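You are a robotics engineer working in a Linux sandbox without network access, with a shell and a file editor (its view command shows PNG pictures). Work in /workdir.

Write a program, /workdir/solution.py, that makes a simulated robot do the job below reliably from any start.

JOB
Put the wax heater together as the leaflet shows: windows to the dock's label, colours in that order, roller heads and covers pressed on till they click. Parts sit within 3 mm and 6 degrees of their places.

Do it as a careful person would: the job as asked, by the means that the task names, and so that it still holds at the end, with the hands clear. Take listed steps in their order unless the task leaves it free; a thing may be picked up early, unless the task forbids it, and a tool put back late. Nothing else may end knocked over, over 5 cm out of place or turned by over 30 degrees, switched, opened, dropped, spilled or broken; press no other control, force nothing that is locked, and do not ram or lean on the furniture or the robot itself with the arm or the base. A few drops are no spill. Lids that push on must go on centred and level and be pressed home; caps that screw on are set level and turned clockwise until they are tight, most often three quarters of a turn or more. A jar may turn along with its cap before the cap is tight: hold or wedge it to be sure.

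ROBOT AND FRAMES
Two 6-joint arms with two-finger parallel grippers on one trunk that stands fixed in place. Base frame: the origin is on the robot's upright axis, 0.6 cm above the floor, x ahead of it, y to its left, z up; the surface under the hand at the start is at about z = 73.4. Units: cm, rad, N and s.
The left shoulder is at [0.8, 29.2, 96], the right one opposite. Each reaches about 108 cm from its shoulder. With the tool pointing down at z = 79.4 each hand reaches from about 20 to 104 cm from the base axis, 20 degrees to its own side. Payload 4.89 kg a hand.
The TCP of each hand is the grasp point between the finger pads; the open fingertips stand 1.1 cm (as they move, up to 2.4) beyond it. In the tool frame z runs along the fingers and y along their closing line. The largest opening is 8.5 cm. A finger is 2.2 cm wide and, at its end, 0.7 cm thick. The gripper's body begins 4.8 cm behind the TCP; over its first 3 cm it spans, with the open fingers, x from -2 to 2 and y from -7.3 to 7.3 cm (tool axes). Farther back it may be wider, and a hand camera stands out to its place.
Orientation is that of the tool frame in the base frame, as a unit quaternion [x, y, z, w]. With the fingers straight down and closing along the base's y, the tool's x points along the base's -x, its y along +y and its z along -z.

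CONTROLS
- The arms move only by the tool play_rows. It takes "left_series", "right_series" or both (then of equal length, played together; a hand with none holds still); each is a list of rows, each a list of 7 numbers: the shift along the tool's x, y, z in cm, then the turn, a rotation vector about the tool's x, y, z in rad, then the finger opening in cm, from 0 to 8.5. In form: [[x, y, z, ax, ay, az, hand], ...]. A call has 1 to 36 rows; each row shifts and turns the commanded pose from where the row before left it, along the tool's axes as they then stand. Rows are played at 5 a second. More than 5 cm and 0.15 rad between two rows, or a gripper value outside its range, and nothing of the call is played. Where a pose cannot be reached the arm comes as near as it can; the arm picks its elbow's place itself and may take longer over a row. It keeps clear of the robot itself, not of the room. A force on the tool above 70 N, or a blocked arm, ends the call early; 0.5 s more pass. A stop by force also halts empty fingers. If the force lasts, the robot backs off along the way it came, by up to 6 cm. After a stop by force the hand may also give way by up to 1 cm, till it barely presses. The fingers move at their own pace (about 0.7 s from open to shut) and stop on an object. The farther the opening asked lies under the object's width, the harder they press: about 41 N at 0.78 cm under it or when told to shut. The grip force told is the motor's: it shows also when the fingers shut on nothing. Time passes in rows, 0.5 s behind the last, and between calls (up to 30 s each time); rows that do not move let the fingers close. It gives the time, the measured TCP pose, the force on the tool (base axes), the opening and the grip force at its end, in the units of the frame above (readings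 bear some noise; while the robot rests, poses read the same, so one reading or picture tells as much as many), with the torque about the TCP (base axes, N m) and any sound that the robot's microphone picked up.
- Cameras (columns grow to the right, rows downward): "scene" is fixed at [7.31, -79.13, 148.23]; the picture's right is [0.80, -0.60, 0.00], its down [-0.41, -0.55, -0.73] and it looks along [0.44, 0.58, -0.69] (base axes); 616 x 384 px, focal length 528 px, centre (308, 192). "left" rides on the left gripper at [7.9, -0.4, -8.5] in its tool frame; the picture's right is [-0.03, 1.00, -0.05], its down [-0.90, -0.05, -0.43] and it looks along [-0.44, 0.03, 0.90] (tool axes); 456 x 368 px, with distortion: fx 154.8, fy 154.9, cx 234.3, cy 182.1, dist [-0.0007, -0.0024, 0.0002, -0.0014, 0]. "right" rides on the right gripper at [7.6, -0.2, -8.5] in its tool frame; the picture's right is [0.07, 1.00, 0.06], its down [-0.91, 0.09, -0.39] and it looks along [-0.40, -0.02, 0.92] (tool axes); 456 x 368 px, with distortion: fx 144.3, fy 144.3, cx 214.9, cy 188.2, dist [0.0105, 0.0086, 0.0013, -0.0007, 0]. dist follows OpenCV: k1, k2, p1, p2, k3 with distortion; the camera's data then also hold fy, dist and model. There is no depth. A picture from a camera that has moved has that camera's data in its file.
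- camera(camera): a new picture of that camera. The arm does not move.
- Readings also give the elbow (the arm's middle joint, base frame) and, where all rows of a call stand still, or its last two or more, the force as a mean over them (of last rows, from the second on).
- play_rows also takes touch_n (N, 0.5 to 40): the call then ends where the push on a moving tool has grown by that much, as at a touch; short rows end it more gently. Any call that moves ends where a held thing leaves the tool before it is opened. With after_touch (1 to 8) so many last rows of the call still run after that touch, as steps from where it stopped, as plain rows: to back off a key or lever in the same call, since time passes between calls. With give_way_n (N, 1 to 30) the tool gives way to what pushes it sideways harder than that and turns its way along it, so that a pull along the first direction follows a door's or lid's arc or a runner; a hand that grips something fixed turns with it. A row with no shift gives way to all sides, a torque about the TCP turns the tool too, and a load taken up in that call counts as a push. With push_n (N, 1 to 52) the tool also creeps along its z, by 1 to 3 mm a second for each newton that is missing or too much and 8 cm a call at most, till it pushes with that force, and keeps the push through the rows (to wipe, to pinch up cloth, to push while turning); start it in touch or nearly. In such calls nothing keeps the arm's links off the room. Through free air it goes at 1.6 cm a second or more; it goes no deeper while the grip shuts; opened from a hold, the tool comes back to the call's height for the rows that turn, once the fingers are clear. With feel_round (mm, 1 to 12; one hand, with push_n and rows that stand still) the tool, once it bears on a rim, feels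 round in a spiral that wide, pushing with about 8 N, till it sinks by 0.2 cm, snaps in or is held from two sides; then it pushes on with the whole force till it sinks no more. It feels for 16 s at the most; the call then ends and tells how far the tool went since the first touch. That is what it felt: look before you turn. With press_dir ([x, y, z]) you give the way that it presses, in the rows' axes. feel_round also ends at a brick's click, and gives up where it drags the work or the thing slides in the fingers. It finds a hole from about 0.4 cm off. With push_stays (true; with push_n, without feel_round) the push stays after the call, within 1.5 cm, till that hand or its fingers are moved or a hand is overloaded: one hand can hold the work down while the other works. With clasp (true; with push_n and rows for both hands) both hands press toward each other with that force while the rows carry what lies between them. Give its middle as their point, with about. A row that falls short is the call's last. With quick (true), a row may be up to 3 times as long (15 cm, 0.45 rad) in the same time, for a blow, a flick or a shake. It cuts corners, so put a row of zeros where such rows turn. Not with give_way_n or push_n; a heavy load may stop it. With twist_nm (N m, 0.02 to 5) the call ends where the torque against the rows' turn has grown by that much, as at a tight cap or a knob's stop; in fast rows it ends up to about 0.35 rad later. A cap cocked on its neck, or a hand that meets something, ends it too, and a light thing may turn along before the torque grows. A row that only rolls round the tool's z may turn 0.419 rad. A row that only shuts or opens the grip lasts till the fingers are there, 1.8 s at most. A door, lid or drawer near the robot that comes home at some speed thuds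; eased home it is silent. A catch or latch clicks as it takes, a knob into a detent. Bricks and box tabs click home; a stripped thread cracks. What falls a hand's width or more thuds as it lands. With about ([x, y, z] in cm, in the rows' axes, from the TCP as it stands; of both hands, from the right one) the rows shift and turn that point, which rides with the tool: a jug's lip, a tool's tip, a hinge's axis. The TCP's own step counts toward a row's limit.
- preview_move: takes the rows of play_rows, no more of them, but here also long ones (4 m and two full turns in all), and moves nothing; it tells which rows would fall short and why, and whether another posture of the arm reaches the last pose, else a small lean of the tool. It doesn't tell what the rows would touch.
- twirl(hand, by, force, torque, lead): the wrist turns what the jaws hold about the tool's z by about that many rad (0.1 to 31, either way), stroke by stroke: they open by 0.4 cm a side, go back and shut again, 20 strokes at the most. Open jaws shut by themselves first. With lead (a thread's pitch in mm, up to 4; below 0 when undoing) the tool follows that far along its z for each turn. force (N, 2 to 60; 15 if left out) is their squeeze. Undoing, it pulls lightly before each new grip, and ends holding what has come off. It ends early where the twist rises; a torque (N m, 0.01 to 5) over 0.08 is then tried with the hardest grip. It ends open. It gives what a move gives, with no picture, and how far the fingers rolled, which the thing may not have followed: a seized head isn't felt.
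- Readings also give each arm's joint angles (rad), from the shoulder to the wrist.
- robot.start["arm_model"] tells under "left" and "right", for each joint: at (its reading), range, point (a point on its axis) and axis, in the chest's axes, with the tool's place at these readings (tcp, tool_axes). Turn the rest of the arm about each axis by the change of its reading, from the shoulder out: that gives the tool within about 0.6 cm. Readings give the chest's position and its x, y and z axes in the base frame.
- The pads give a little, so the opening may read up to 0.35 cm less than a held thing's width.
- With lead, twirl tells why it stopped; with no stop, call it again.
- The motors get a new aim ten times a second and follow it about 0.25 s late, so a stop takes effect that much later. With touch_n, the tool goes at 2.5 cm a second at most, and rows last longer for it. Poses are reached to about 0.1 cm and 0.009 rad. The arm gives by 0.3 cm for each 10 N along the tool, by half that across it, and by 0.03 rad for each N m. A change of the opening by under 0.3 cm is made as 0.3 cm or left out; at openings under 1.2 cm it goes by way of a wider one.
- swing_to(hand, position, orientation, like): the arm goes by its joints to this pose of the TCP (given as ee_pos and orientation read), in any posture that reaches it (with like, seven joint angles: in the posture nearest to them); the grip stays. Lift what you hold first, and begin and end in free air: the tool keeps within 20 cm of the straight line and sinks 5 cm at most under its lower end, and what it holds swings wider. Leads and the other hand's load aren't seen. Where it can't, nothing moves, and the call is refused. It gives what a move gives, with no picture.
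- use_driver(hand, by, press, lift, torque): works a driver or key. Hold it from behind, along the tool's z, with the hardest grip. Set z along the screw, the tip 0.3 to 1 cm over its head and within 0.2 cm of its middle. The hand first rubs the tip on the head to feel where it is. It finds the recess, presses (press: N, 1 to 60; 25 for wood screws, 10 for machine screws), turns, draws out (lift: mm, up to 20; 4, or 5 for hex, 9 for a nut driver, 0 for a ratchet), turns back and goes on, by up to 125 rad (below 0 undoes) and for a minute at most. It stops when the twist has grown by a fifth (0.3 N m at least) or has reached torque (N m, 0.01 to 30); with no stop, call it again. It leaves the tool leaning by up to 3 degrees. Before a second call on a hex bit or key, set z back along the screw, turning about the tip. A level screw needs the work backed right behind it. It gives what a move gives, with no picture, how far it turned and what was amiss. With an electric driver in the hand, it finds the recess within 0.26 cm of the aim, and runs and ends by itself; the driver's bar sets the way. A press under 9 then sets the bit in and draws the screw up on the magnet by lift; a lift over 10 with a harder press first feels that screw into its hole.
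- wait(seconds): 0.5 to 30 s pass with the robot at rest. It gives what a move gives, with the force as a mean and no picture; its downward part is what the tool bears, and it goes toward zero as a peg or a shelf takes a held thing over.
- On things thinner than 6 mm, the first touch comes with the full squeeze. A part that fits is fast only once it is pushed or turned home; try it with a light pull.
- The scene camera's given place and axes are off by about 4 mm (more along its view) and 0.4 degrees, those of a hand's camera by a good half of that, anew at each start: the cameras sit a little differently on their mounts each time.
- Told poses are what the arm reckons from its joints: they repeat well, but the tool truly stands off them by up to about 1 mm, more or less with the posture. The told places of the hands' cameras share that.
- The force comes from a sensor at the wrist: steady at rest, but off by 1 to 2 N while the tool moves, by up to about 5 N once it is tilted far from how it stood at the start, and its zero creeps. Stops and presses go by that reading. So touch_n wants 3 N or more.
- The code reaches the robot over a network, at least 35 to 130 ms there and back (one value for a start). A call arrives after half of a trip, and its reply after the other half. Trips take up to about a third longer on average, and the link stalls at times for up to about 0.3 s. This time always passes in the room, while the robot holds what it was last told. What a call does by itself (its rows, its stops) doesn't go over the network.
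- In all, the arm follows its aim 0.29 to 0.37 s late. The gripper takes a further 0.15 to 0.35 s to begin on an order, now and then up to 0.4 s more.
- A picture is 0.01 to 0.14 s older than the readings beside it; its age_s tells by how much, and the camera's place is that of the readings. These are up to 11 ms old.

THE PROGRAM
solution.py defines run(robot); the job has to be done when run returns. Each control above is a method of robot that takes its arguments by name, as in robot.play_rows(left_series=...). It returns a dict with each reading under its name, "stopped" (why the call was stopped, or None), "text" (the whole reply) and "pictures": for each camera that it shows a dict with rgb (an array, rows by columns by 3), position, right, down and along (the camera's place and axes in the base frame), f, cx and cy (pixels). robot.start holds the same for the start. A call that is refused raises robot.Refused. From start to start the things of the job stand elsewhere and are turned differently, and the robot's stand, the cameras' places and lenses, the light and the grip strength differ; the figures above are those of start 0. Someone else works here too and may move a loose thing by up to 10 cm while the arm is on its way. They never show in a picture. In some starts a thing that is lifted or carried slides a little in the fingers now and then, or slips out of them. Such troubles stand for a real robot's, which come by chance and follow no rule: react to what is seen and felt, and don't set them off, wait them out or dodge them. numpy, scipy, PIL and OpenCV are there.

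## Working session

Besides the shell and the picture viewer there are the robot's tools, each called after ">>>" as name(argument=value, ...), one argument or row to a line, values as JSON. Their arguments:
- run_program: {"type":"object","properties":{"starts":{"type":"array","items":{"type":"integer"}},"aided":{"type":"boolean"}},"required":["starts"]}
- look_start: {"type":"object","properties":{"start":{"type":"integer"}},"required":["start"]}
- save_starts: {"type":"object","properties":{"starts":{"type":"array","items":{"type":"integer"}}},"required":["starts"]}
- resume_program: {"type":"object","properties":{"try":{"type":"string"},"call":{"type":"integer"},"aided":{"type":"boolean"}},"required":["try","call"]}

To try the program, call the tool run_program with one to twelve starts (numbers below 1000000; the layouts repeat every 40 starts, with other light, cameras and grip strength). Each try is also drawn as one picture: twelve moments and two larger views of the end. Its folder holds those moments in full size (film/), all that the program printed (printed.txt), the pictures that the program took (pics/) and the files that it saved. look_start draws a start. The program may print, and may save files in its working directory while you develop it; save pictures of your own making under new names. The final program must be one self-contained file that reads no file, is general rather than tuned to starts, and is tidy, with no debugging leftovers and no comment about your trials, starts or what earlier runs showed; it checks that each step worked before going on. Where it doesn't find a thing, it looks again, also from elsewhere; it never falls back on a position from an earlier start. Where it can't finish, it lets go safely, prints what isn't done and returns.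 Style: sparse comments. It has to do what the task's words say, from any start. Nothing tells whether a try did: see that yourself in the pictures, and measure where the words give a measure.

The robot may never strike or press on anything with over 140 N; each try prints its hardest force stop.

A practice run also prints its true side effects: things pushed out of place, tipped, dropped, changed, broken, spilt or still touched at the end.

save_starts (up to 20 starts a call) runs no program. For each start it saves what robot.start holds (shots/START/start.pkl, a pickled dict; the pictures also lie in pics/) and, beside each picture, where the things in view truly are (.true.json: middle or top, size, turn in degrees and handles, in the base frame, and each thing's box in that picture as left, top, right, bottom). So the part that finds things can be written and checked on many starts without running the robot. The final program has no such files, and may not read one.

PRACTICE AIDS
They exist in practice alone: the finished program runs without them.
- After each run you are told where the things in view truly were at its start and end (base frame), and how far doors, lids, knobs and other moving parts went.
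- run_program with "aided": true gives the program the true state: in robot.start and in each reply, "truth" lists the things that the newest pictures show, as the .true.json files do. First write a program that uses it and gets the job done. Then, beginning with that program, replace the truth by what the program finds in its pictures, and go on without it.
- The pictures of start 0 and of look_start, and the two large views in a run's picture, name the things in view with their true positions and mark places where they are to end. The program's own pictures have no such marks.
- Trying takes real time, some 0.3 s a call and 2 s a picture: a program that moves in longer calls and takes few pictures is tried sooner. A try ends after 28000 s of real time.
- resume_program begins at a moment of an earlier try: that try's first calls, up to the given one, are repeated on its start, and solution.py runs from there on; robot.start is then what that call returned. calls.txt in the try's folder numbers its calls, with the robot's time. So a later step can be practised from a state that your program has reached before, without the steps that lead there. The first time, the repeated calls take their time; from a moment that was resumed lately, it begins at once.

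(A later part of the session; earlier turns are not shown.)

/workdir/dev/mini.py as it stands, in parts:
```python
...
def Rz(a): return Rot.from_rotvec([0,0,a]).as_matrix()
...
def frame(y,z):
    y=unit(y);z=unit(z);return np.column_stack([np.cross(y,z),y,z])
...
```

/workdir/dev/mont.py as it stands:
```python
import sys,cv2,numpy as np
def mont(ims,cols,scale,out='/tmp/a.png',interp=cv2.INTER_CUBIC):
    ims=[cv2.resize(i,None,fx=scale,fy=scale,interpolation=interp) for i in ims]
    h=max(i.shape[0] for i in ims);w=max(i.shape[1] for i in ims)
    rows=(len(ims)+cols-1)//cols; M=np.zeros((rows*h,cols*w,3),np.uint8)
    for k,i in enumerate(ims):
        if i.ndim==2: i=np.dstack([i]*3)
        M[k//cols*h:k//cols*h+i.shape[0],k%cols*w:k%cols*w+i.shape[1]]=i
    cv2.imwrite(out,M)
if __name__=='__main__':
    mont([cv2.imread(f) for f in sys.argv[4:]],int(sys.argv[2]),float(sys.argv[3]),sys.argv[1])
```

View /tmp/m.png

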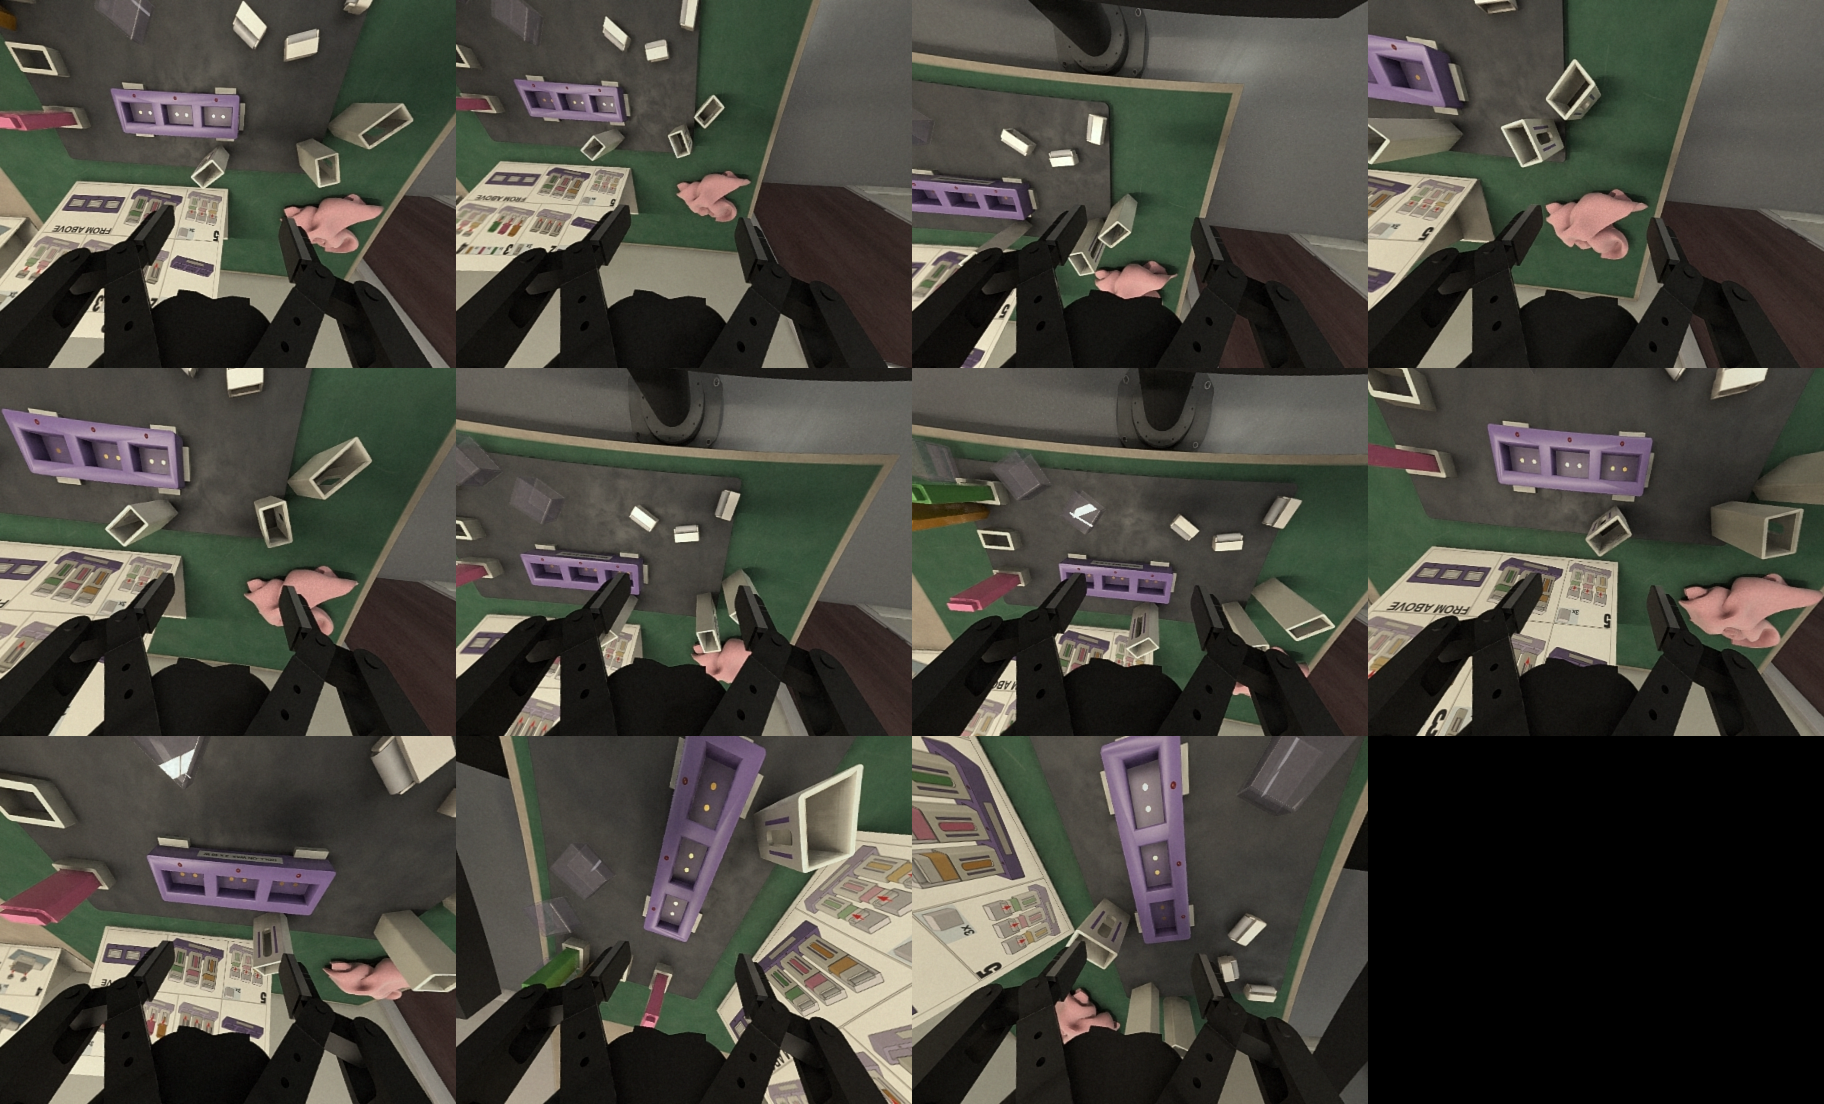

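```bash
cd /workdir && cat > dev/data.py <<'E'
import pickle,glob,numpy as np
def log(i):
    return pickle.load(open(glob.glob(f'/workdir/runs/0*_start{40+i}/log.pkl')[0],'rb'))
def truth(L):
    out={}
    for l in L:
        for t in l['truth']:
            k=(t['name'],tuple(np.round(np.array(t.get('centre',[0]))/1.5)))
            if not any(t['name']==u['name'] and np.linalg.norm(np.array(t.get('centre',[0,0,0]))-u.get('centre',[0,0,0]))<1 for u in out.values()): out[k]=t
    return list(out.values())
E
python3 - <<'E'
import sys;sys.path.insert(0,'dev')
from data import *
from mini import *
A={}
for i in range(40):
    T=truth(log(i));A[i]=T
    if i==0:
        for t in T[:6]:print(t)
    d=[t for t in T if t['name']=='heater dock'][0];D=Rz(np.radians(d['yaw']));o=np.array(d['centre'])-1.8*Z
    line=f"{i} D({o[0]:.0f},{o[1]:.0f},{d['yaw']+90:.0f})"
    for n,k in (('cartridge heater','H'),('wax cartridge','W'),('roller head','R'),('dust cover','C')):
        line+=' '+k
        for t in T:
            if n in t['name']:
                p=D.T@(np.array(t['centre'])-o);line+=f"({p[0]:.0f},{p[1]:.0f},{(t['yaw']-d['yaw']+180)%360-180:.0f}{'' if t['tilt']==(0 if k in 'HW' else 90) else ' t%d'%t['tilt']})"
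    print(line)
pickle.dump(A,open('data/truth40.pkl','wb'))
print(set(t['name'] for T in A.values() for t in T))
E
```

```text
{'name': 'cartridge heater', 'centre': [59.4, 2.5, 80.2], 'size': [5.6, 3.4, 10.6], 'yaw': -46.0, 'tilt': 0, 'foot_top_z': [74.9, 85.5]}
{'name': 'yellow wax cartridge', 'centre': [39.0, -33.5, 80.6], 'size': [4.7, 2.3, 11.2], 'yaw': 54.0, 'tilt': 0, 'foot_top_z': [74.9, 86.2]}
{'name': 'cartridge heater', 'centre': [56.6, 22.7, 80.2], 'size': [5.6, 3.4, 10.6], 'yaw': -156.0, 'tilt': 0, 'foot_top_z': [74.9, 85.5]}
{'name': 'pink wax cartridge', 'centre': [53.8, -29.1, 80.6], 'size': [4.7, 2.3, 11.2], 'yaw': 91.0, 'tilt': 0, 'foot_top_z': [74.9, 86.2]}
{'name': 'cartridge heater', 'centre': [49.8, 28.5, 79.0], 'size': [5.6, 3.4, 10.6], 'yaw': 141.0, 'tilt': 0, 'foot_top_z': [73.7, 84.3]}
{'name': 'green wax cartridge', 'centre': [35.8, -29.8, 80.6], 'size': [4.7, 2.3, 11.2], 'yaw': -88.0, 'tilt': 0, 'foot_top_z': [74.9, 86.2]}
0 D(51,-5,2) H(-7,9,42)(-27,7,-68)(-33,0,-131) W(28,-13,142)(24,2,179)(25,-16,0) R(-13,-13,146)(-21,-11,10)(-28,-17,80) C(16,-19,122)(32,-20,-95 t72)(7,-14,146)
1 D(80,4,30) H(-21,5,116)(-23,-11,166)(-29,-1,138) W(24,2,179)(26,-3,-16)(33,-17,149) R(-0,8,-121)(-33,-15,1)(15,-2,-97) C(-8,-18,91)(10,-12,-4)(-13,-10,-147)
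2 D(65,-1,-1) H(-0,-21,-94)(-12,10,-6)(-34,1,-138) W(39,-3,-89 t90)(37,3,-83 t90)(41,-19,76 t90) R(-30,-13,43)(19,3,155)(-28,9,-158) C(-14,-14,-107)(7,-16,175 t0)(21,9,113)
3 D(62,-2,-15) H(-27,-15,122)(-19,5,9)(-28,-3,-123) W(34,-3,-122)(25,2,-180)(33,5,-105) R(-2,9,-53)(-11,-17,67)(-11,9,-126) C(-2,-19,84)(-18,-18,74)(16,-6,-146)
4 D(48,-1,1) H(-36,-13,-31 t90)(-26,-18,172)(-34,0,131) W(34,-7,87)(24,2,-180)(40,3,76 t90) R(-24,-11,-76)(-22,-3,-100)(-7,10,140) C(17,-0,-164)(-15,-19,138)(11,-14,59)
5 D(80,7,-12) H(-1,-16,38)(-34,0,-166)(-23,-2,-72) W(34,-4,131)(24,2,-180)(33,6,140) R(-15,-4,-110)(9,7,6)(-28,-14,-7) C(21,10,-10)(34,-14,-88)(-15,-14,166)
6 D(52,-10,1) H(3,-14,-149)(-33,-20,43)(-29,5,147) W(29,-8,94)(29,3,-81)(25,-16,-180) R(-34,-11,-72)(-19,9,16)(-18,-16,101) C(-10,-17,175)(19,1,-178)(4,9,0)
7 D(71,2,5) H(-27,-16,-133)(-20,-17,78)(-33,-6,72) W(34,-7,-9)(38,3,87 t90)(34,-16,-88) R(-25,9,169)(15,-23,178)(8,10,134) C(10,-15,-155)(17,1,-40)(17,-7,175)
8 D(52,-0,-6) H(-19,-18,27)(-7,-16,-34)(-25,-3,-16) W(35,-6,22)(25,2,-180)(34,2,112) R(-24,10,-23)(-5,8,-155)(-28,-23,-178) C(30,-11,-121)(1,-19,-70)(9,9,20)
9 D(50,-4,-4) H(-16,-17,94)(-17,-9,156)(-26,5,0) W(34,-0,42)(24,2,-177)(13,-8,115) R(-27,-10,-38)(-10,-17,173)(5,9,179) C(15,-15,-72 t0)(5,-17,163)(21,9,84)
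10 D(83,4,-2) H(-17,2,-114)(-8,-14,108)(-33,-4,-3) W(16,0,7)(26,-3,-15)(24,2,-180) R(-20,-6,-103)(-26,-21,-171)(-30,-11,146) C(18,-6,-106)(2,-18,-176)(-16,-18,-82)
11 D(48,3,-4) H(-18,8,103)(-34,-10,71)(-24,-2,-132) W(39,-2,-93 t90)(25,2,-180)(34,-17,-152) R(-5,-13,82)(-24,-19,174)(-14,-8,-175) C(17,-10,-166)(12,-18,-50)(17,-3,-172)
12 D(54,8,6) H(-8,-18,-178)(-21,-6,103)(-34,-2,-77) W(34,-10,42)(32,1,93)(14,8,53) R(-2,-20,170)(-33,-17,123)(-15,-2,-83) C(31,-20,140 t99)(6,-19,10)(17,-17,-88)
13 D(52,10,3) H(-33,-11,-126)(-24,-12,-11)(-24,-3,54) W(39,-7,89 t90)(24,2,-180)(12,-16,86) R(-17,-1,-17)(-21,8,1)(-29,7,-168) C(14,8,-103)(-4,-17,23)(-7,8,8)
14 D(48,-1,-5) H(-16,-12,166)(-26,-19,39)(-29,0,111) W(30,-2,-86)(25,2,-180)(10,-19,-3) R(-2,7,170)(-23,-1,72)(-33,-11,46) C(33,-17,-117 t80)(-1,-19,-124)(16,-17,91)
15 D(52,-1,7) H(-4,-19,38)(-32,-8,81)(-27,6,-11) W(34,-1,-73)(25,2,-180)(18,6,-91) R(-19,-9,-141)(16,-17,-107)(-25,-14,177) C(34,-17,123)(9,-20,-3)(5,11,59)
16 D(80,-1,5) H(-23,-1,-17)(-21,9,-131)(-33,5,-17) W(33,-7,65)(19,-10,142)(24,2,178) R(-6,-20,-15)(-9,8,156)(-15,-16,11) C(4,8,7)(7,-19,175)(14,12,-66)
17 D(52,0,-5) H(-34,1,-167)(-25,-10,159)(-27,-3,103) W(29,-12,172)(13,8,-163)(25,2,-179) R(-0,9,21)(18,-4,-168)(-21,8,-34) C(2,-18,116)(-16,-11,6)(-10,-18,61)
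18 D(70,0,33) H(-34,-3,37)(-25,-11,-14)(-26,-3,-90) W(41,-11,-116 t90)(24,2,-180)(39,5,179 t90) R(-25,-17,47)(-1,-18,-4)(-21,10,44) C(14,8,166)(7,-17,81)(15,-15,104)
19 D(70,6,-13) H(3,-19,-37)(-15,-20,11)(-27,2,57) W(32,-3,-66)(9,11,107)(22,-3,3) R(-25,9,91)(-29,-24,158 t0)(-34,-14,25) C(21,-21,174)(33,-16,138 t97)(15,7,58)
20 D(47,-1,5) H(-38,-18,-1 t90)(-23,5,89)(-33,2,-80) W(34,-10,-74)(39,2,-86 t90)(10,-9,-65) R(-20,-10,89)(-5,-15,-77)(-7,10,49) C(18,-20,135)(-19,-2,-159)(10,10,-38)
21 D(80,1,4) H(-21,-16,41)(-27,-10,168)(-26,6,-108) W(39,-8,-89 t90)(22,-2,-28)(41,-20,-122 t90) R(-2,-18,37)(-11,-20,69)(-20,-3,70) C(15,-15,177)(-13,-12,1)(16,5,105)
22 D(71,-3,-4) H(-26,11,-125)(-17,-5,-150)(-22,6,73) W(27,-3,-141)(32,3,-89)(3,8,-67) R(-30,-19,38)(-25,-13,-83)(-14,9,-161) C(16,-6,-24)(4,-14,89)(17,4,90)
23 D(52,-9,0) H(-19,5,136)(-6,-14,-15)(-40,2,-1 t90) W(37,1,95 t90)(24,2,-180)(37,-16,84 t90) R(-4,-19,1)(19,-6,73)(-33,-11,-38) C(12,-10,-18)(4,-17,-103)(28,9,-53)
24 D(46,7,-2) H(-17,-21,18)(-40,-17,-176 t90)(-33,-0,178) W(33,-10,-137)(38,-1,86 t90)(23,7,28) R(-28,8,61)(-24,-14,-14)(-17,10,145) C(33,-20,-98)(10,8,-168)(-3,8,-82)
25 D(71,0,31) H(-14,11,142)(-32,-8,79)(-28,2,-40) W(39,-6,-71 t90)(18,0,-79)(25,2,-179) R(12,-12,-176)(-32,-17,-90)(-7,9,58) C(-2,-20,-59)(-22,-17,75)(5,9,16)
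26 D(63,-2,-9) H(-38,-10,-110 t90)(-26,6,-157)(-33,-6,174) W(25,-7,-180)(23,-3,172)(30,10,117) R(-15,-9,-115)(-4,-16,-70)(-21,-8,66) C(29,-21,145)(32,3,-25 t85)(4,-17,-24)
27 D(60,3,-11) H(-16,8,-136)(-38,-4,-40 t90)(-25,3,-72) W(38,-0,-74 t90)(25,9,35)(25,2,-179) R(-17,-5,-72)(12,9,91)(-10,-16,91) C(35,-17,-88)(-2,-14,16)(-17,-15,28)
28 D(58,-4,4) H(-25,-10,150)(-17,-3,19)(-25,-3,-167) W(33,0,48)(13,-8,-162)(24,2,-1) R(17,-18,24)(-16,8,105)(-27,9,-68) C(25,10,163)(-3,-18,127)(14,11,153)
29 D(61,1,-13) H(-22,5,-110)(-3,10,-177)(-26,-4,-166) W(33,-1,119)(25,-2,160)(26,8,-32) R(-16,-21,79)(-6,-14,-172)(-16,9,-7) C(5,-16,-178)(17,0,-120)(15,-13,-6)
30 D(60,1,15) H(-10,10,-3)(-19,-20,1)(-38,-7,-67 t90) W(34,-7,-139)(39,7,-66 t90)(7,-20,-176) R(-26,10,-153)(12,-7,174)(-19,7,111) C(14,10,-27)(-3,-14,16)(16,-1,76)
31 D(54,4,6) H(-29,-13,28)(-23,-10,18)(-28,1,-116) W(34,-3,52)(25,2,-180)(32,-21,49) R(-4,7,31)(1,-18,-97)(-11,8,-95) C(32,-13,-97 t76)(25,8,-21)(15,-18,132)
32 D(82,4,9) H(-25,-20,73)(-19,9,114)(-27,6,-62) W(24,2,-180)(29,-12,-124)(38,-13,105 t90) R(9,-9,-83)(-2,-15,-139)(-17,-4,79) C(9,10,41)(18,-12,-72)(16,2,-91)
33 D(69,-5,31) H(-33,-9,-59)(-1,-20,-161)(-26,4,32) W(33,-2,34)(25,2,-180)(37,-13,113 t90) R(-30,10,-10)(-28,-18,-25)(11,11,-178) C(-9,-14,-65)(18,2,-94)(-2,9,6)
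34 D(63,0,-8) H(-25,-14,-155)(-9,-13,46)(-34,-7,111) W(24,-7,-180)(25,2,-180)(33,6,12) R(-26,8,154)(-7,11,-143)(-18,10,159) C(-1,-18,1)(18,8,2)(16,-8,109)
35 D(78,-3,14) H(-23,-19,-19)(-28,-8,49)(-34,3,-26) W(40,-12,-94 t90)(14,8,156)(24,2,-179) R(-7,9,174)(6,-15,171)(-24,10,63) C(34,2,-142)(-15,-10,32)(17,-0,-10)
36 D(72,9,-12) H(-11,-10,39)(-16,6,100)(-23,-0,-169) W(20,-12,169)(39,-3,-126 t90)(25,-7,179) R(0,-18,-5)(-8,-21,-80)(-32,-8,105 t71) C(8,-15,15)(18,8,145)(-3,10,-45)
37 D(79,-5,-14) H(-29,-12,24)(-13,8,-18)(-29,-1,159) W(33,-6,172)(24,2,-180)(17,10,-173) R(-17,-1,-79)(1,-14,83)(12,-19,107) C(14,-9,-76)(-7,-15,127)(5,8,-25)
38 D(52,-1,-10) H(-27,-9,137)(-26,10,-151)(-26,2,-166) W(24,-7,-180)(33,2,8)(18,-7,135) R(-9,-14,82)(-8,11,-36)(-16,-6,143) C(3,-20,125)(33,-12,138 t97)(11,9,-121)
39 D(50,-10,-2) H(-21,-10,-104)(-37,-17,128 t90)(-29,6,-143) W(33,-3,-122)(16,-13,20)(25,2,1) R(8,-13,-24)(-12,-11,15)(-6,11,20) C(-5,-18,80)(7,-20,-173)(34,5,-84)
{'cartridge heater', 'heater dock', 'black job board', 'yellow wax cartridge', 'towel', 'dust cover', 'roller head', 'torn diaphragm', 'pump head', 'green wax cartridge', 'wax heater leaflet', 'pink wax cartridge'}
```

```bash
cd /workdir && ls runs | head -12; for r in runs/00[1-6]_*; do echo $r $(ls $r/pics/*.png | xargs -n1 basename | tr '\n' ' '); done; ls data
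```

```text
003_start4
004_start0
005_start0
006_start0
007_start40
007_start41
007_start42
007_start43
008_start44
008_start45
008_start46
008_start47
runs/003_start4 000_left.png 000_right.png 000_scene.png
runs/004_start0 000_left.png 000_right.png 000_scene.png 006_right.png 008_right.png 011_right.png 013_right.png 015_right.png 017_right.png 020_right.png 022_right.png 024_right.png 027_right.png 029_right.png 031_right.png 034_right.png 035_scene.png
runs/005_start0 000_left.png 000_right.png 000_scene.png 004_left.png 009_left.png 012_left.png 059_left.png 063_left.png 066_left.png 071_right.png 077_right.png 081_right.png 082_scene.png 087_right.png 090_right.png 092_scene.png
runs/006_start0 099_left.png 101_left.png 105_left.png 109_left.png 110_scene.png 112_left.png 119_left.png 122_left.png 124_scene.png 129_left.png 132_left.png 138_right.png 140_right.png 144_right.png 147_right.png 148_scene.png 150_right.png 157_right.png 160_right.png 161_scene.png 165_right.png 169_right.png
truth40.pkl
```

```bash
cd /workdir && python3 dev/mont.py /tmp/m.png 4 1 runs/004_start0/pics/0{06,08,11,13,15,17,20,22,24,27,29,31}_right.png; python3 dev/mont.py /tmp/m2.png 4 1 runs/005_start0/pics/0{04,09,12,59}_left.png runs/005_start0/pics/0{71,77,81}_right.png runs/006_start0/pics/{099,101,105,109,122}_left.png runs/006_start0/pics/{140,144,147,160}_right.png
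```

```text
(no output)
```

View /tmp/m.png

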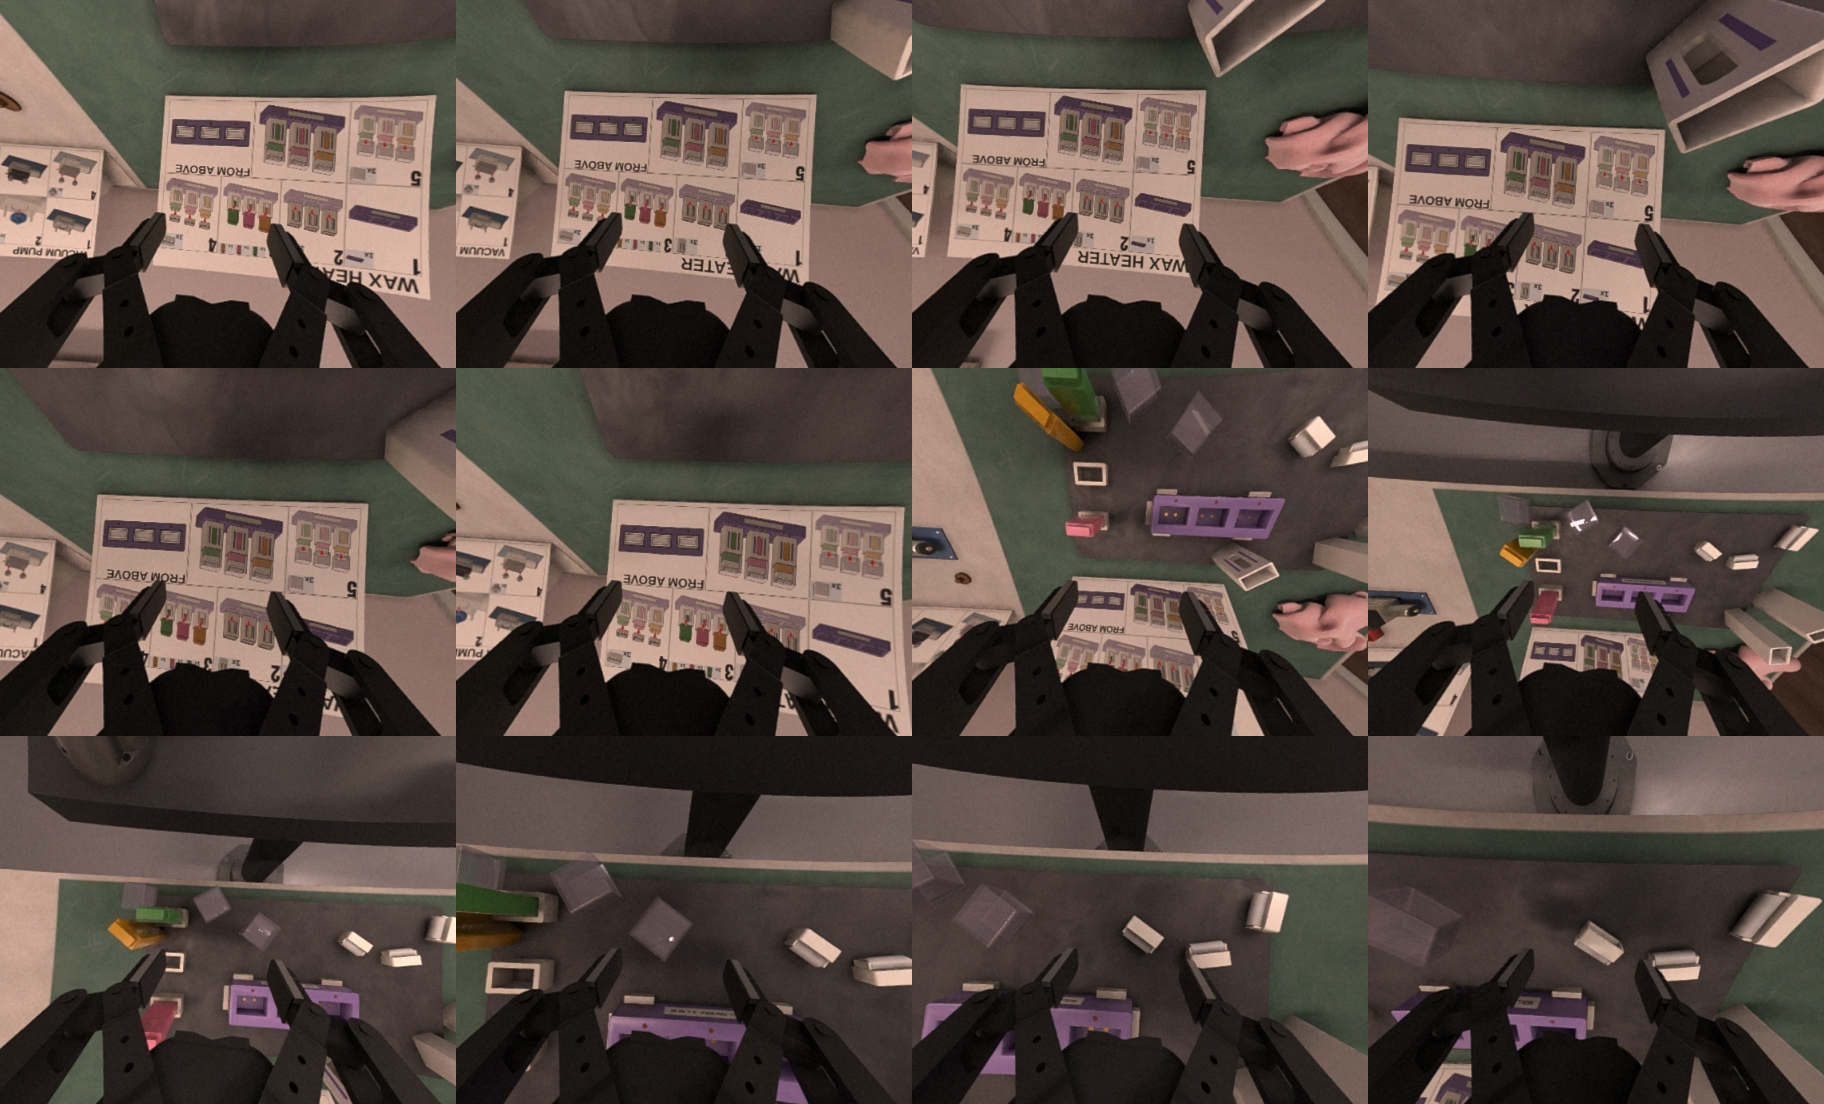

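View /tmp/m2.png

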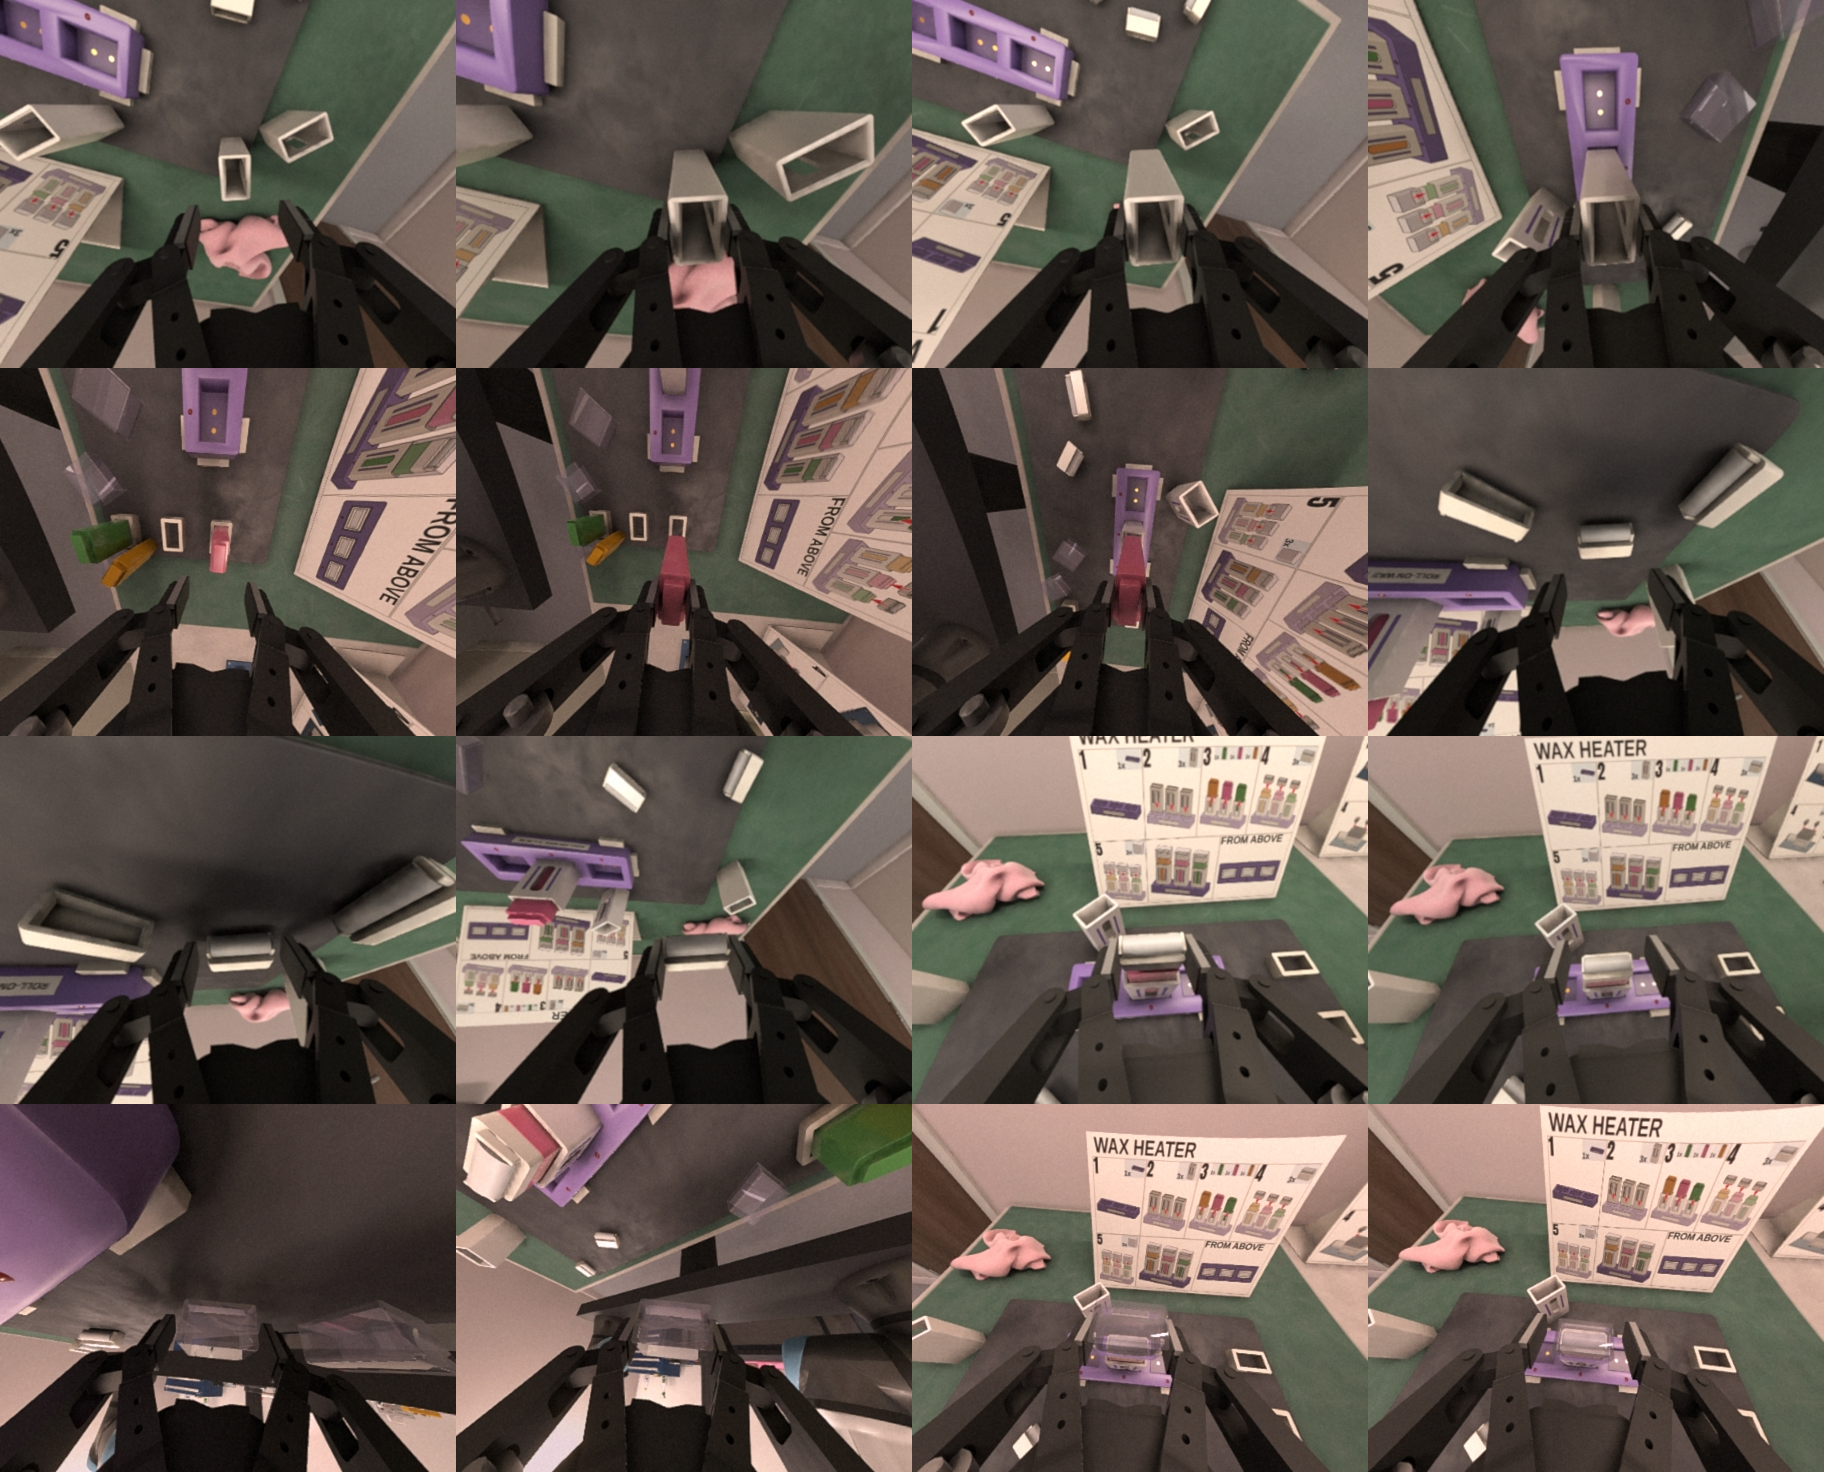

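```bash
cd /workdir && python3 - <<'E'
import sys;sys.path.insert(0,'dev')
from data import *
from mini import *
from mont import mont
import cv2
fs=[]
for i in range(40):
    L=log(i)
    for c in('left','right'):
        l=[l for l in L if l['cam']==c and l['tag']=='dock'][1]
        g=l['pic']['rgb'].astype('f4').mean(2);gb=cv2.GaussianBlur(g,(0,0),1.5)
        sharp=np.percentile(np.abs(cv2.Sobel(g,5,1,0)),99.7)/np.percentile(np.abs(cv2.Sobel(gb,5,1,0)),99.7)
        fs.append((round(l['pic']['f']),round(float(sharp),2),round(float(np.median(np.abs(g-gb)[:200])),2),i,c))
fs.sort(key=lambda a:-a[0]*a[1]);print(fs[:6],fs[-6:])
ims=[]
for f in fs[:2]:
    for l in log(f[3]):
        if l['cam']==f[4] and l['tag']=='dock': ims.append(l['pic']['rgb'][:230,110:350,::-1])
mont(ims,3,2.6,'/tmp/m.png')
E
```

```text
[(188, 2.21, 1.31, 25, 'left'), (199, 2.06, 0.92, 34, 'right'), (207, 1.97, 1.08, 15, 'left'), (200, 2.03, 1.42, 20, 'right'), (174, 2.23, 1.34, 38, 'right'), (221, 1.72, 1.03, 21, 'right')] [(160, 1.54, 1.09, 21, 'left'), (156, 1.57, 1.74, 36, 'right'), (159, 1.53, 0.7, 10, 'left'), (148, 1.64, 0.98, 26, 'right'), (139, 1.73, 1.85, 24, 'right'), (140, 1.56, 1.14, 7, 'right')]
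```

View /tmp/m.png

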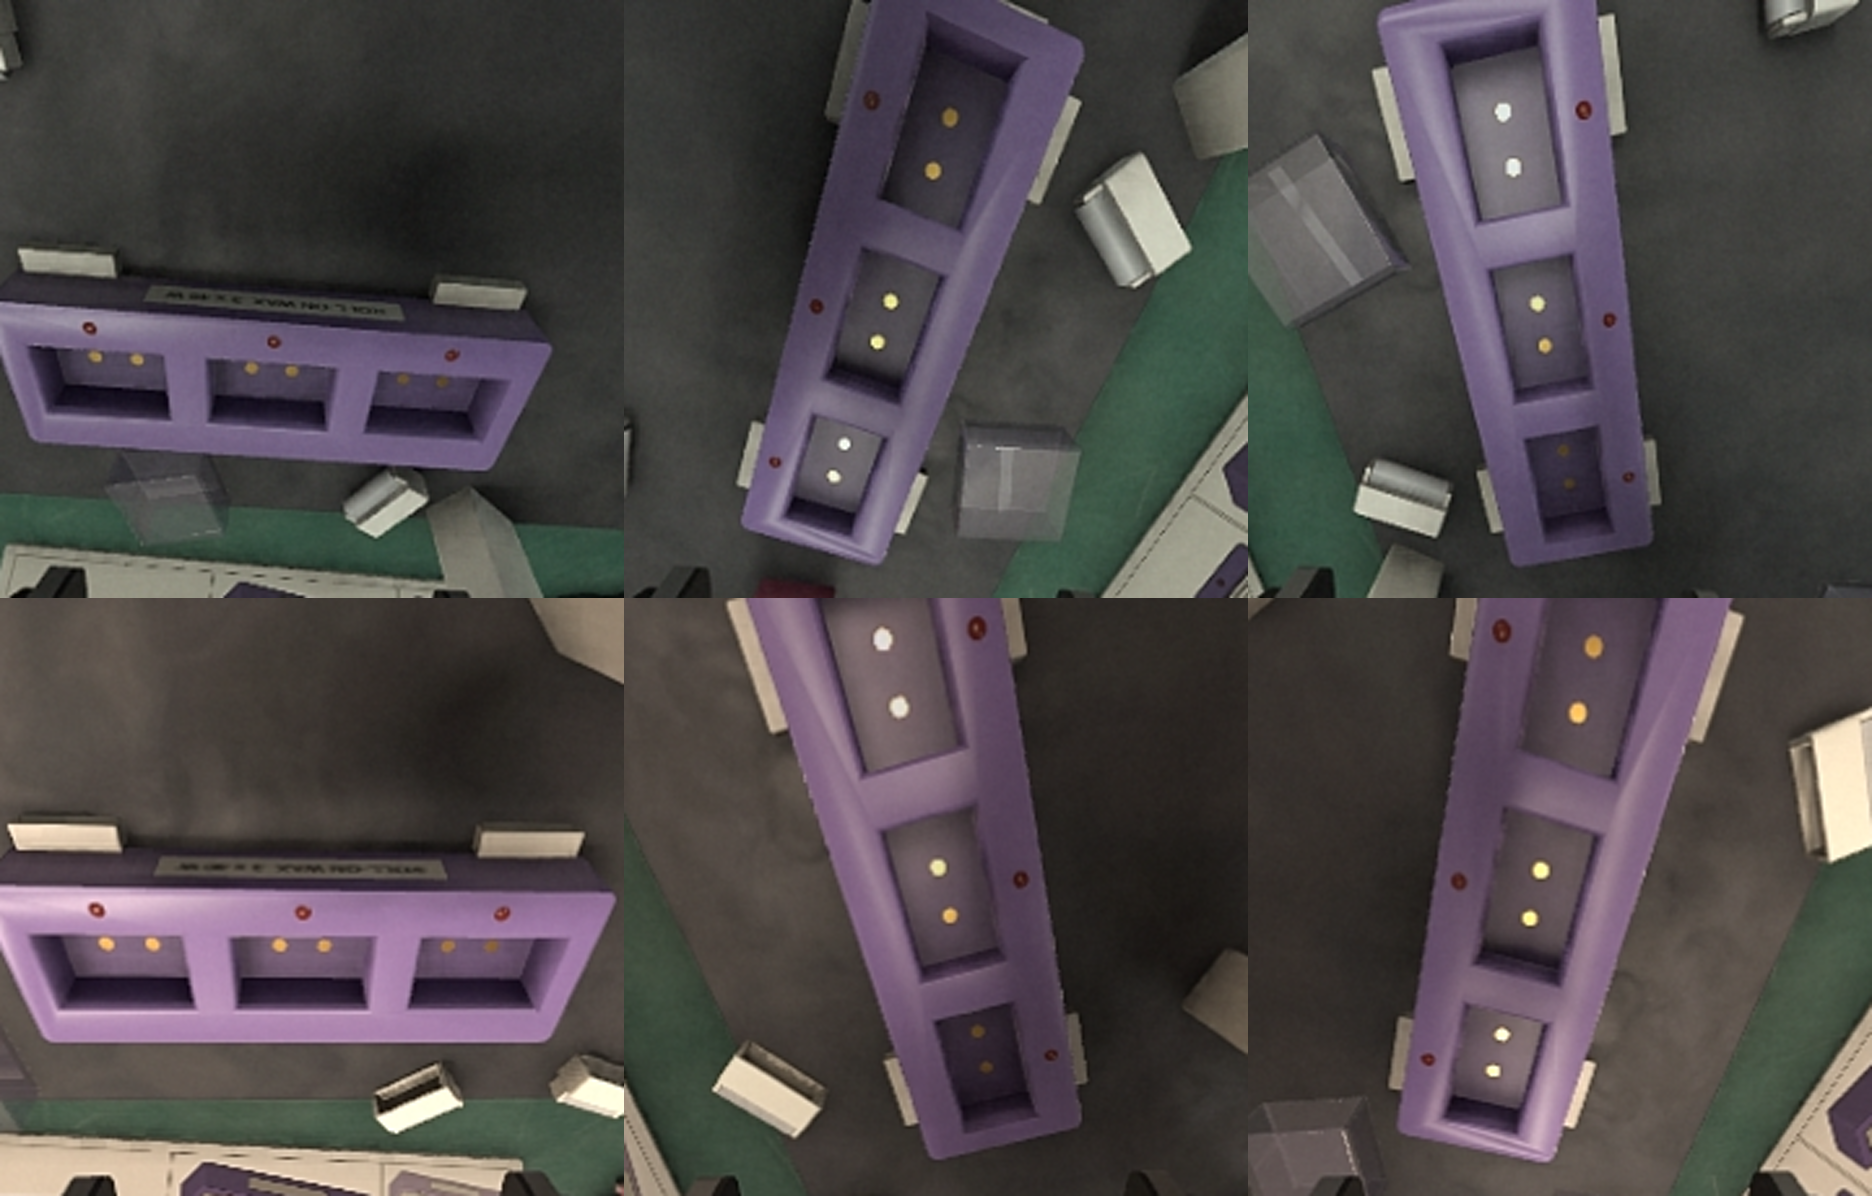

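```bash
cd /workdir && cat > src/a_geometry.py <<'E'
"""Assemble the roll-on wax heater: heaters, cartridges, roller heads, covers.

Units are cm and rad. Poses are 4x4 matrices in the base frame; a box is the
4x4 matrix that maps the cube [-1, 1]^3 onto it. A part's x is its width, y its
thickness and z points to its top. The dock's frame lies on the board under the
dock's middle, with x along the slots and the label on the -y side.
"""
import itertools

import cv2
import numpy as np
from numpy.linalg import inv, norm
from scipy.spatial.transform import Rotation

X, Y, Z = np.eye(3)
HANDS = ('left', 'right')
CUBE = np.array(list(itertools.product((-1.0, 1.0), repeat=3)))


# ---------------------------------------------------------------- geometry

def unit(v):
    return v / np.maximum(norm(v, axis=-1, keepdims=True), 1e-9)


def dot(a, b):
    return (a * b).sum(-1)


def pose_of(axes, origin):
    pose = np.eye(4)
    pose[:3, :3], pose[:3, 3] = axes, origin
    return pose


def shift(x=0.0, y=0.0, z=0.0):
    return pose_of(np.eye(3), (x, y, z))


def turn(vector):
    return pose_of(cv2.Rodrigues(np.array(vector, float))[0], 0)


def spin(axis, degrees):
    return turn(axis * np.radians(degrees))


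def turn_vector(pose):
    return Rotation.from_matrix(pose[:3, :3]).as_rotvec()


def place(pose):
    return pose[..., :3, 3]


def apply(pose, points):
    return points @ pose[:3, :3].T + pose[:3, 3]


def nudged(pose, twist):
    """The pose shifted by twist[:3] and turned about its origin by twist[3:]."""
    return pose_of(turn(twist[3:])[:3, :3] @ pose[:3, :3], place(pose) + twist[:3])


def box(size, centre=(0, 0, 0)):
    return pose_of(np.diag(size) / 2, centre)


def span(xs, ys, zs):
    ends = np.array([xs, ys, zs], float)
    return box(np.ptp(ends, axis=1), ends.mean(1))


def grown(boxes, margin):
    boxes = np.array(boxes, float)
    boxes[..., :3, :3] *= 1 + margin / norm(boxes[..., :3, :3], axis=-2, keepdims=True)
    return boxes


def gaps(first, second):
    """Clearance of every pair of boxes, negative where they overlap (a lower bound)."""
    a, b = np.reshape(first, (-1, 4, 4)), np.reshape(second, (-1, 4, 4))
    apart = place(a)[:, None] - place(b)
    reach = abs(a[:, :3, :3]).sum(2)[:, None] + abs(b[:, :3, :3]).sum(2)
    result = (abs(apart) - reach).max(2)
    i, j = np.nonzero(result < 4)
    if len(i):
        edges = np.concatenate([a[i, :3, :3], b[j, :3, :3]], 2)
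        p, q = np.triu_indices(6, 1)
        rows = edges.transpose(0, 2, 1)
        axes = unit(np.cross(rows[:, p], rows[:, q]) + 1e-6 * Z)
        result[i, j] = (abs(dot(axes, apart[i, j, None])) - abs(axes @ edges).sum(2)).max(1)
    return result


def hidden(eye, points, boxes):
    """Which points have one of the boxes between them and the eye."""
    result = np.zeros(points.shape[:-1], bool)
    for solid in boxes:
        back = inv(solid)
        start = apply(back, eye)
        ray = apply(back, points) - start + 1e-9
        one, two = (-1 - start) / ray, (1 - start) / ray
        enter, leave = np.minimum(one, two).max(-1), np.maximum(one, two).min(-1)
        result |= (enter < leave) & (enter < 1) & (leave > 0)
    return result


def fingertip(opening):
    """How far the fingertips stand beyond the TCP."""
    return np.sqrt(5.75 ** 2 - (opening / 2 - 0.57) ** 2) - 3.3


def gripper_boxes(opening):
    """Pads, finger joints, links and body in the tool frame."""
    half, tip = opening / 2, fingertip(opening)
    swing = 0.58 - np.arcsin((half - 0.55) / 5.75)
    knuckle = np.array([0, 3.06 + 3.17 * np.cos(swing), 3.17 * np.sin(swing) - 8.35])
    joint = np.array([0, half + 2.57, tip - 5.1])
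    link = pose_of(np.column_stack([2 * X, 2.2 * Y, (joint - knuckle) / 2]),
                   (joint + knuckle) / 2 - 1.4 * Y)
    finger = [span((-1.1, 1.1), (half, half + 0.8), (tip - 3.75, tip)),
              span((-1.9, 1.9), (half, half + 3.1), (tip - 5.8, tip - 3.6)), link]
    mirror = np.diag([1, -1, 1, 1])
    return np.array([side @ piece for piece in finger for side in (np.eye(4), mirror)]
                    + [span((-2, 2), (-6.8, 6.8), (-9.5, -5.8)),
                       span((-2, 2), (-3, 3), (-7, -4.8)),
                       span((-3.9, 3.9), (-4.3, 4.3), (-30, -7.3))])
E
cat > dev/v0.py <<'E'
exec(open('/workdir/src/a_geometry.py').read())
import sys;sys.path.insert(0,'/workdir/dev')
from data import *
from mont import mont
class View:
    def __init__(self,name,picture,mounts,tool=None,opening=8.5):
        self.name,self.mounts=name,mounts
        self.told=pose_of(np.column_stack([picture[k] for k in('right','down','along')]),picture['position'])
        self.focal=np.array([picture['f'],picture.get('fy',picture['f'])]);self.centre=np.array([picture['cx'],picture['cy']])
        self.dist=np.array(picture.get('dist',np.zeros(5)),float)
        self.rgb=cv2.GaussianBlur(picture['rgb'].astype('f4'),(0,0),.6)
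        self.fingers=[] if tool is None else tool@grown(gripper_boxes(opening),.25)
    @property
    def pose(self): return self.told@self.mounts[self.name]
    def project(self,points):
        q=apply(inv(self.pose),points);z=np.maximum(q[...,2],1e-3)
        x,y=np.clip(q[...,0]/z,-2.2,2.2),np.clip(q[...,1]/z,-2.2,2.2)
        k1,k2,p1,p2,k3=self.dist;r=x*x+y*y;g=1+r*(k1+r*(k2+r*k3))
        return np.stack([x*g+2*p1*x*y+p2*(r+2*x*x),y*g+p1*(r+2*y*y)+2*p2*x*y],-1)*self.focal+self.centre
    def sees(self,points,boxes=()):
        uv=self.project(points)
        return ((uv>2)&(uv<np.array(self.rgb.shape[1::-1])-3)).all(-1)&~hidden(place(self.pose),points,[*self.fingers,*boxes])
def sample(image,uv):
    flat=uv.reshape(-1,uv.shape[-2],2).astype('f4')
    return cv2.remap(image,flat,None,cv2.INTER_LINEAR,borderMode=cv2.BORDER_REPLICATE).reshape(uv.shape[:-1]+image.shape[2:])
def tool_of(st,h): return pose_of(Rotation.from_quat(st[h+'_orientation']).as_matrix(),st[h+'_ee_pos'])
def views_of(L):
    m={c:np.eye(4) for c in('left','right','scene')}
    return [View(l['cam'],l['pic'],m,tool_of(l['state'],l['cam'])) for l in L if l['cam']!='scene']
TR=pickle.load(open('/workdir/data/truth40.pkl','rb'))
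def true_dock(i):
    d=[t for t in TR[i] if t['name']=='heater dock'][0];return shift(*d['centre'])@spin(Z,d['yaw'])@shift(z=-1.8)
E
cat > /tmp/t.py <<'E'
exec(open('/workdir/dev/v0.py').read())
ims=[];ds=[]
for i in range(40):
    L=log(i);V=views_of(L)
    for v,l in zip(V[:2],L): ds.append([*v.dist,*place(inv(tool_of(l['state'],v.name))@v.told)])
    if i in (0,7,21,25):
      for v in V[:2]:
        g=np.stack(np.meshgrid(np.arange(456.),np.arange(368.)),-1)
        xy=cv2.undistortPoints(((g-v.centre)/v.focal).reshape(-1,1,2),np.eye(3),v.dist).reshape(g.shape)
        P=apply(v.pose,np.dstack([xy,xy[...,0]*0+1])*30)
        m=v.sees(P);im=(v.rgb[...,::-1]*1.3).clip(0,255).astype('u1');im[cv2.morphologyEx(m.astype('u1'),cv2.MORPH_GRADIENT,np.ones((2,2)))>0]=(0,0,255);ims.append(im)
mont(ims,4,1,'/tmp/m.png');print(np.min(ds,0).round(3),np.max(ds,0).round(3))
E
python3 /tmp/t.py
```

```text
[-1.800e-02 -3.500e-02 -2.000e-03 -2.000e-03  0.000e+00  7.478e+00
 -6.400e-01 -8.770e+00] [ 5.800e-02  2.200e-02  3.000e-03  2.000e-03  0.000e+00  8.626e+00
  5.840e-01 -8.070e+00]
```

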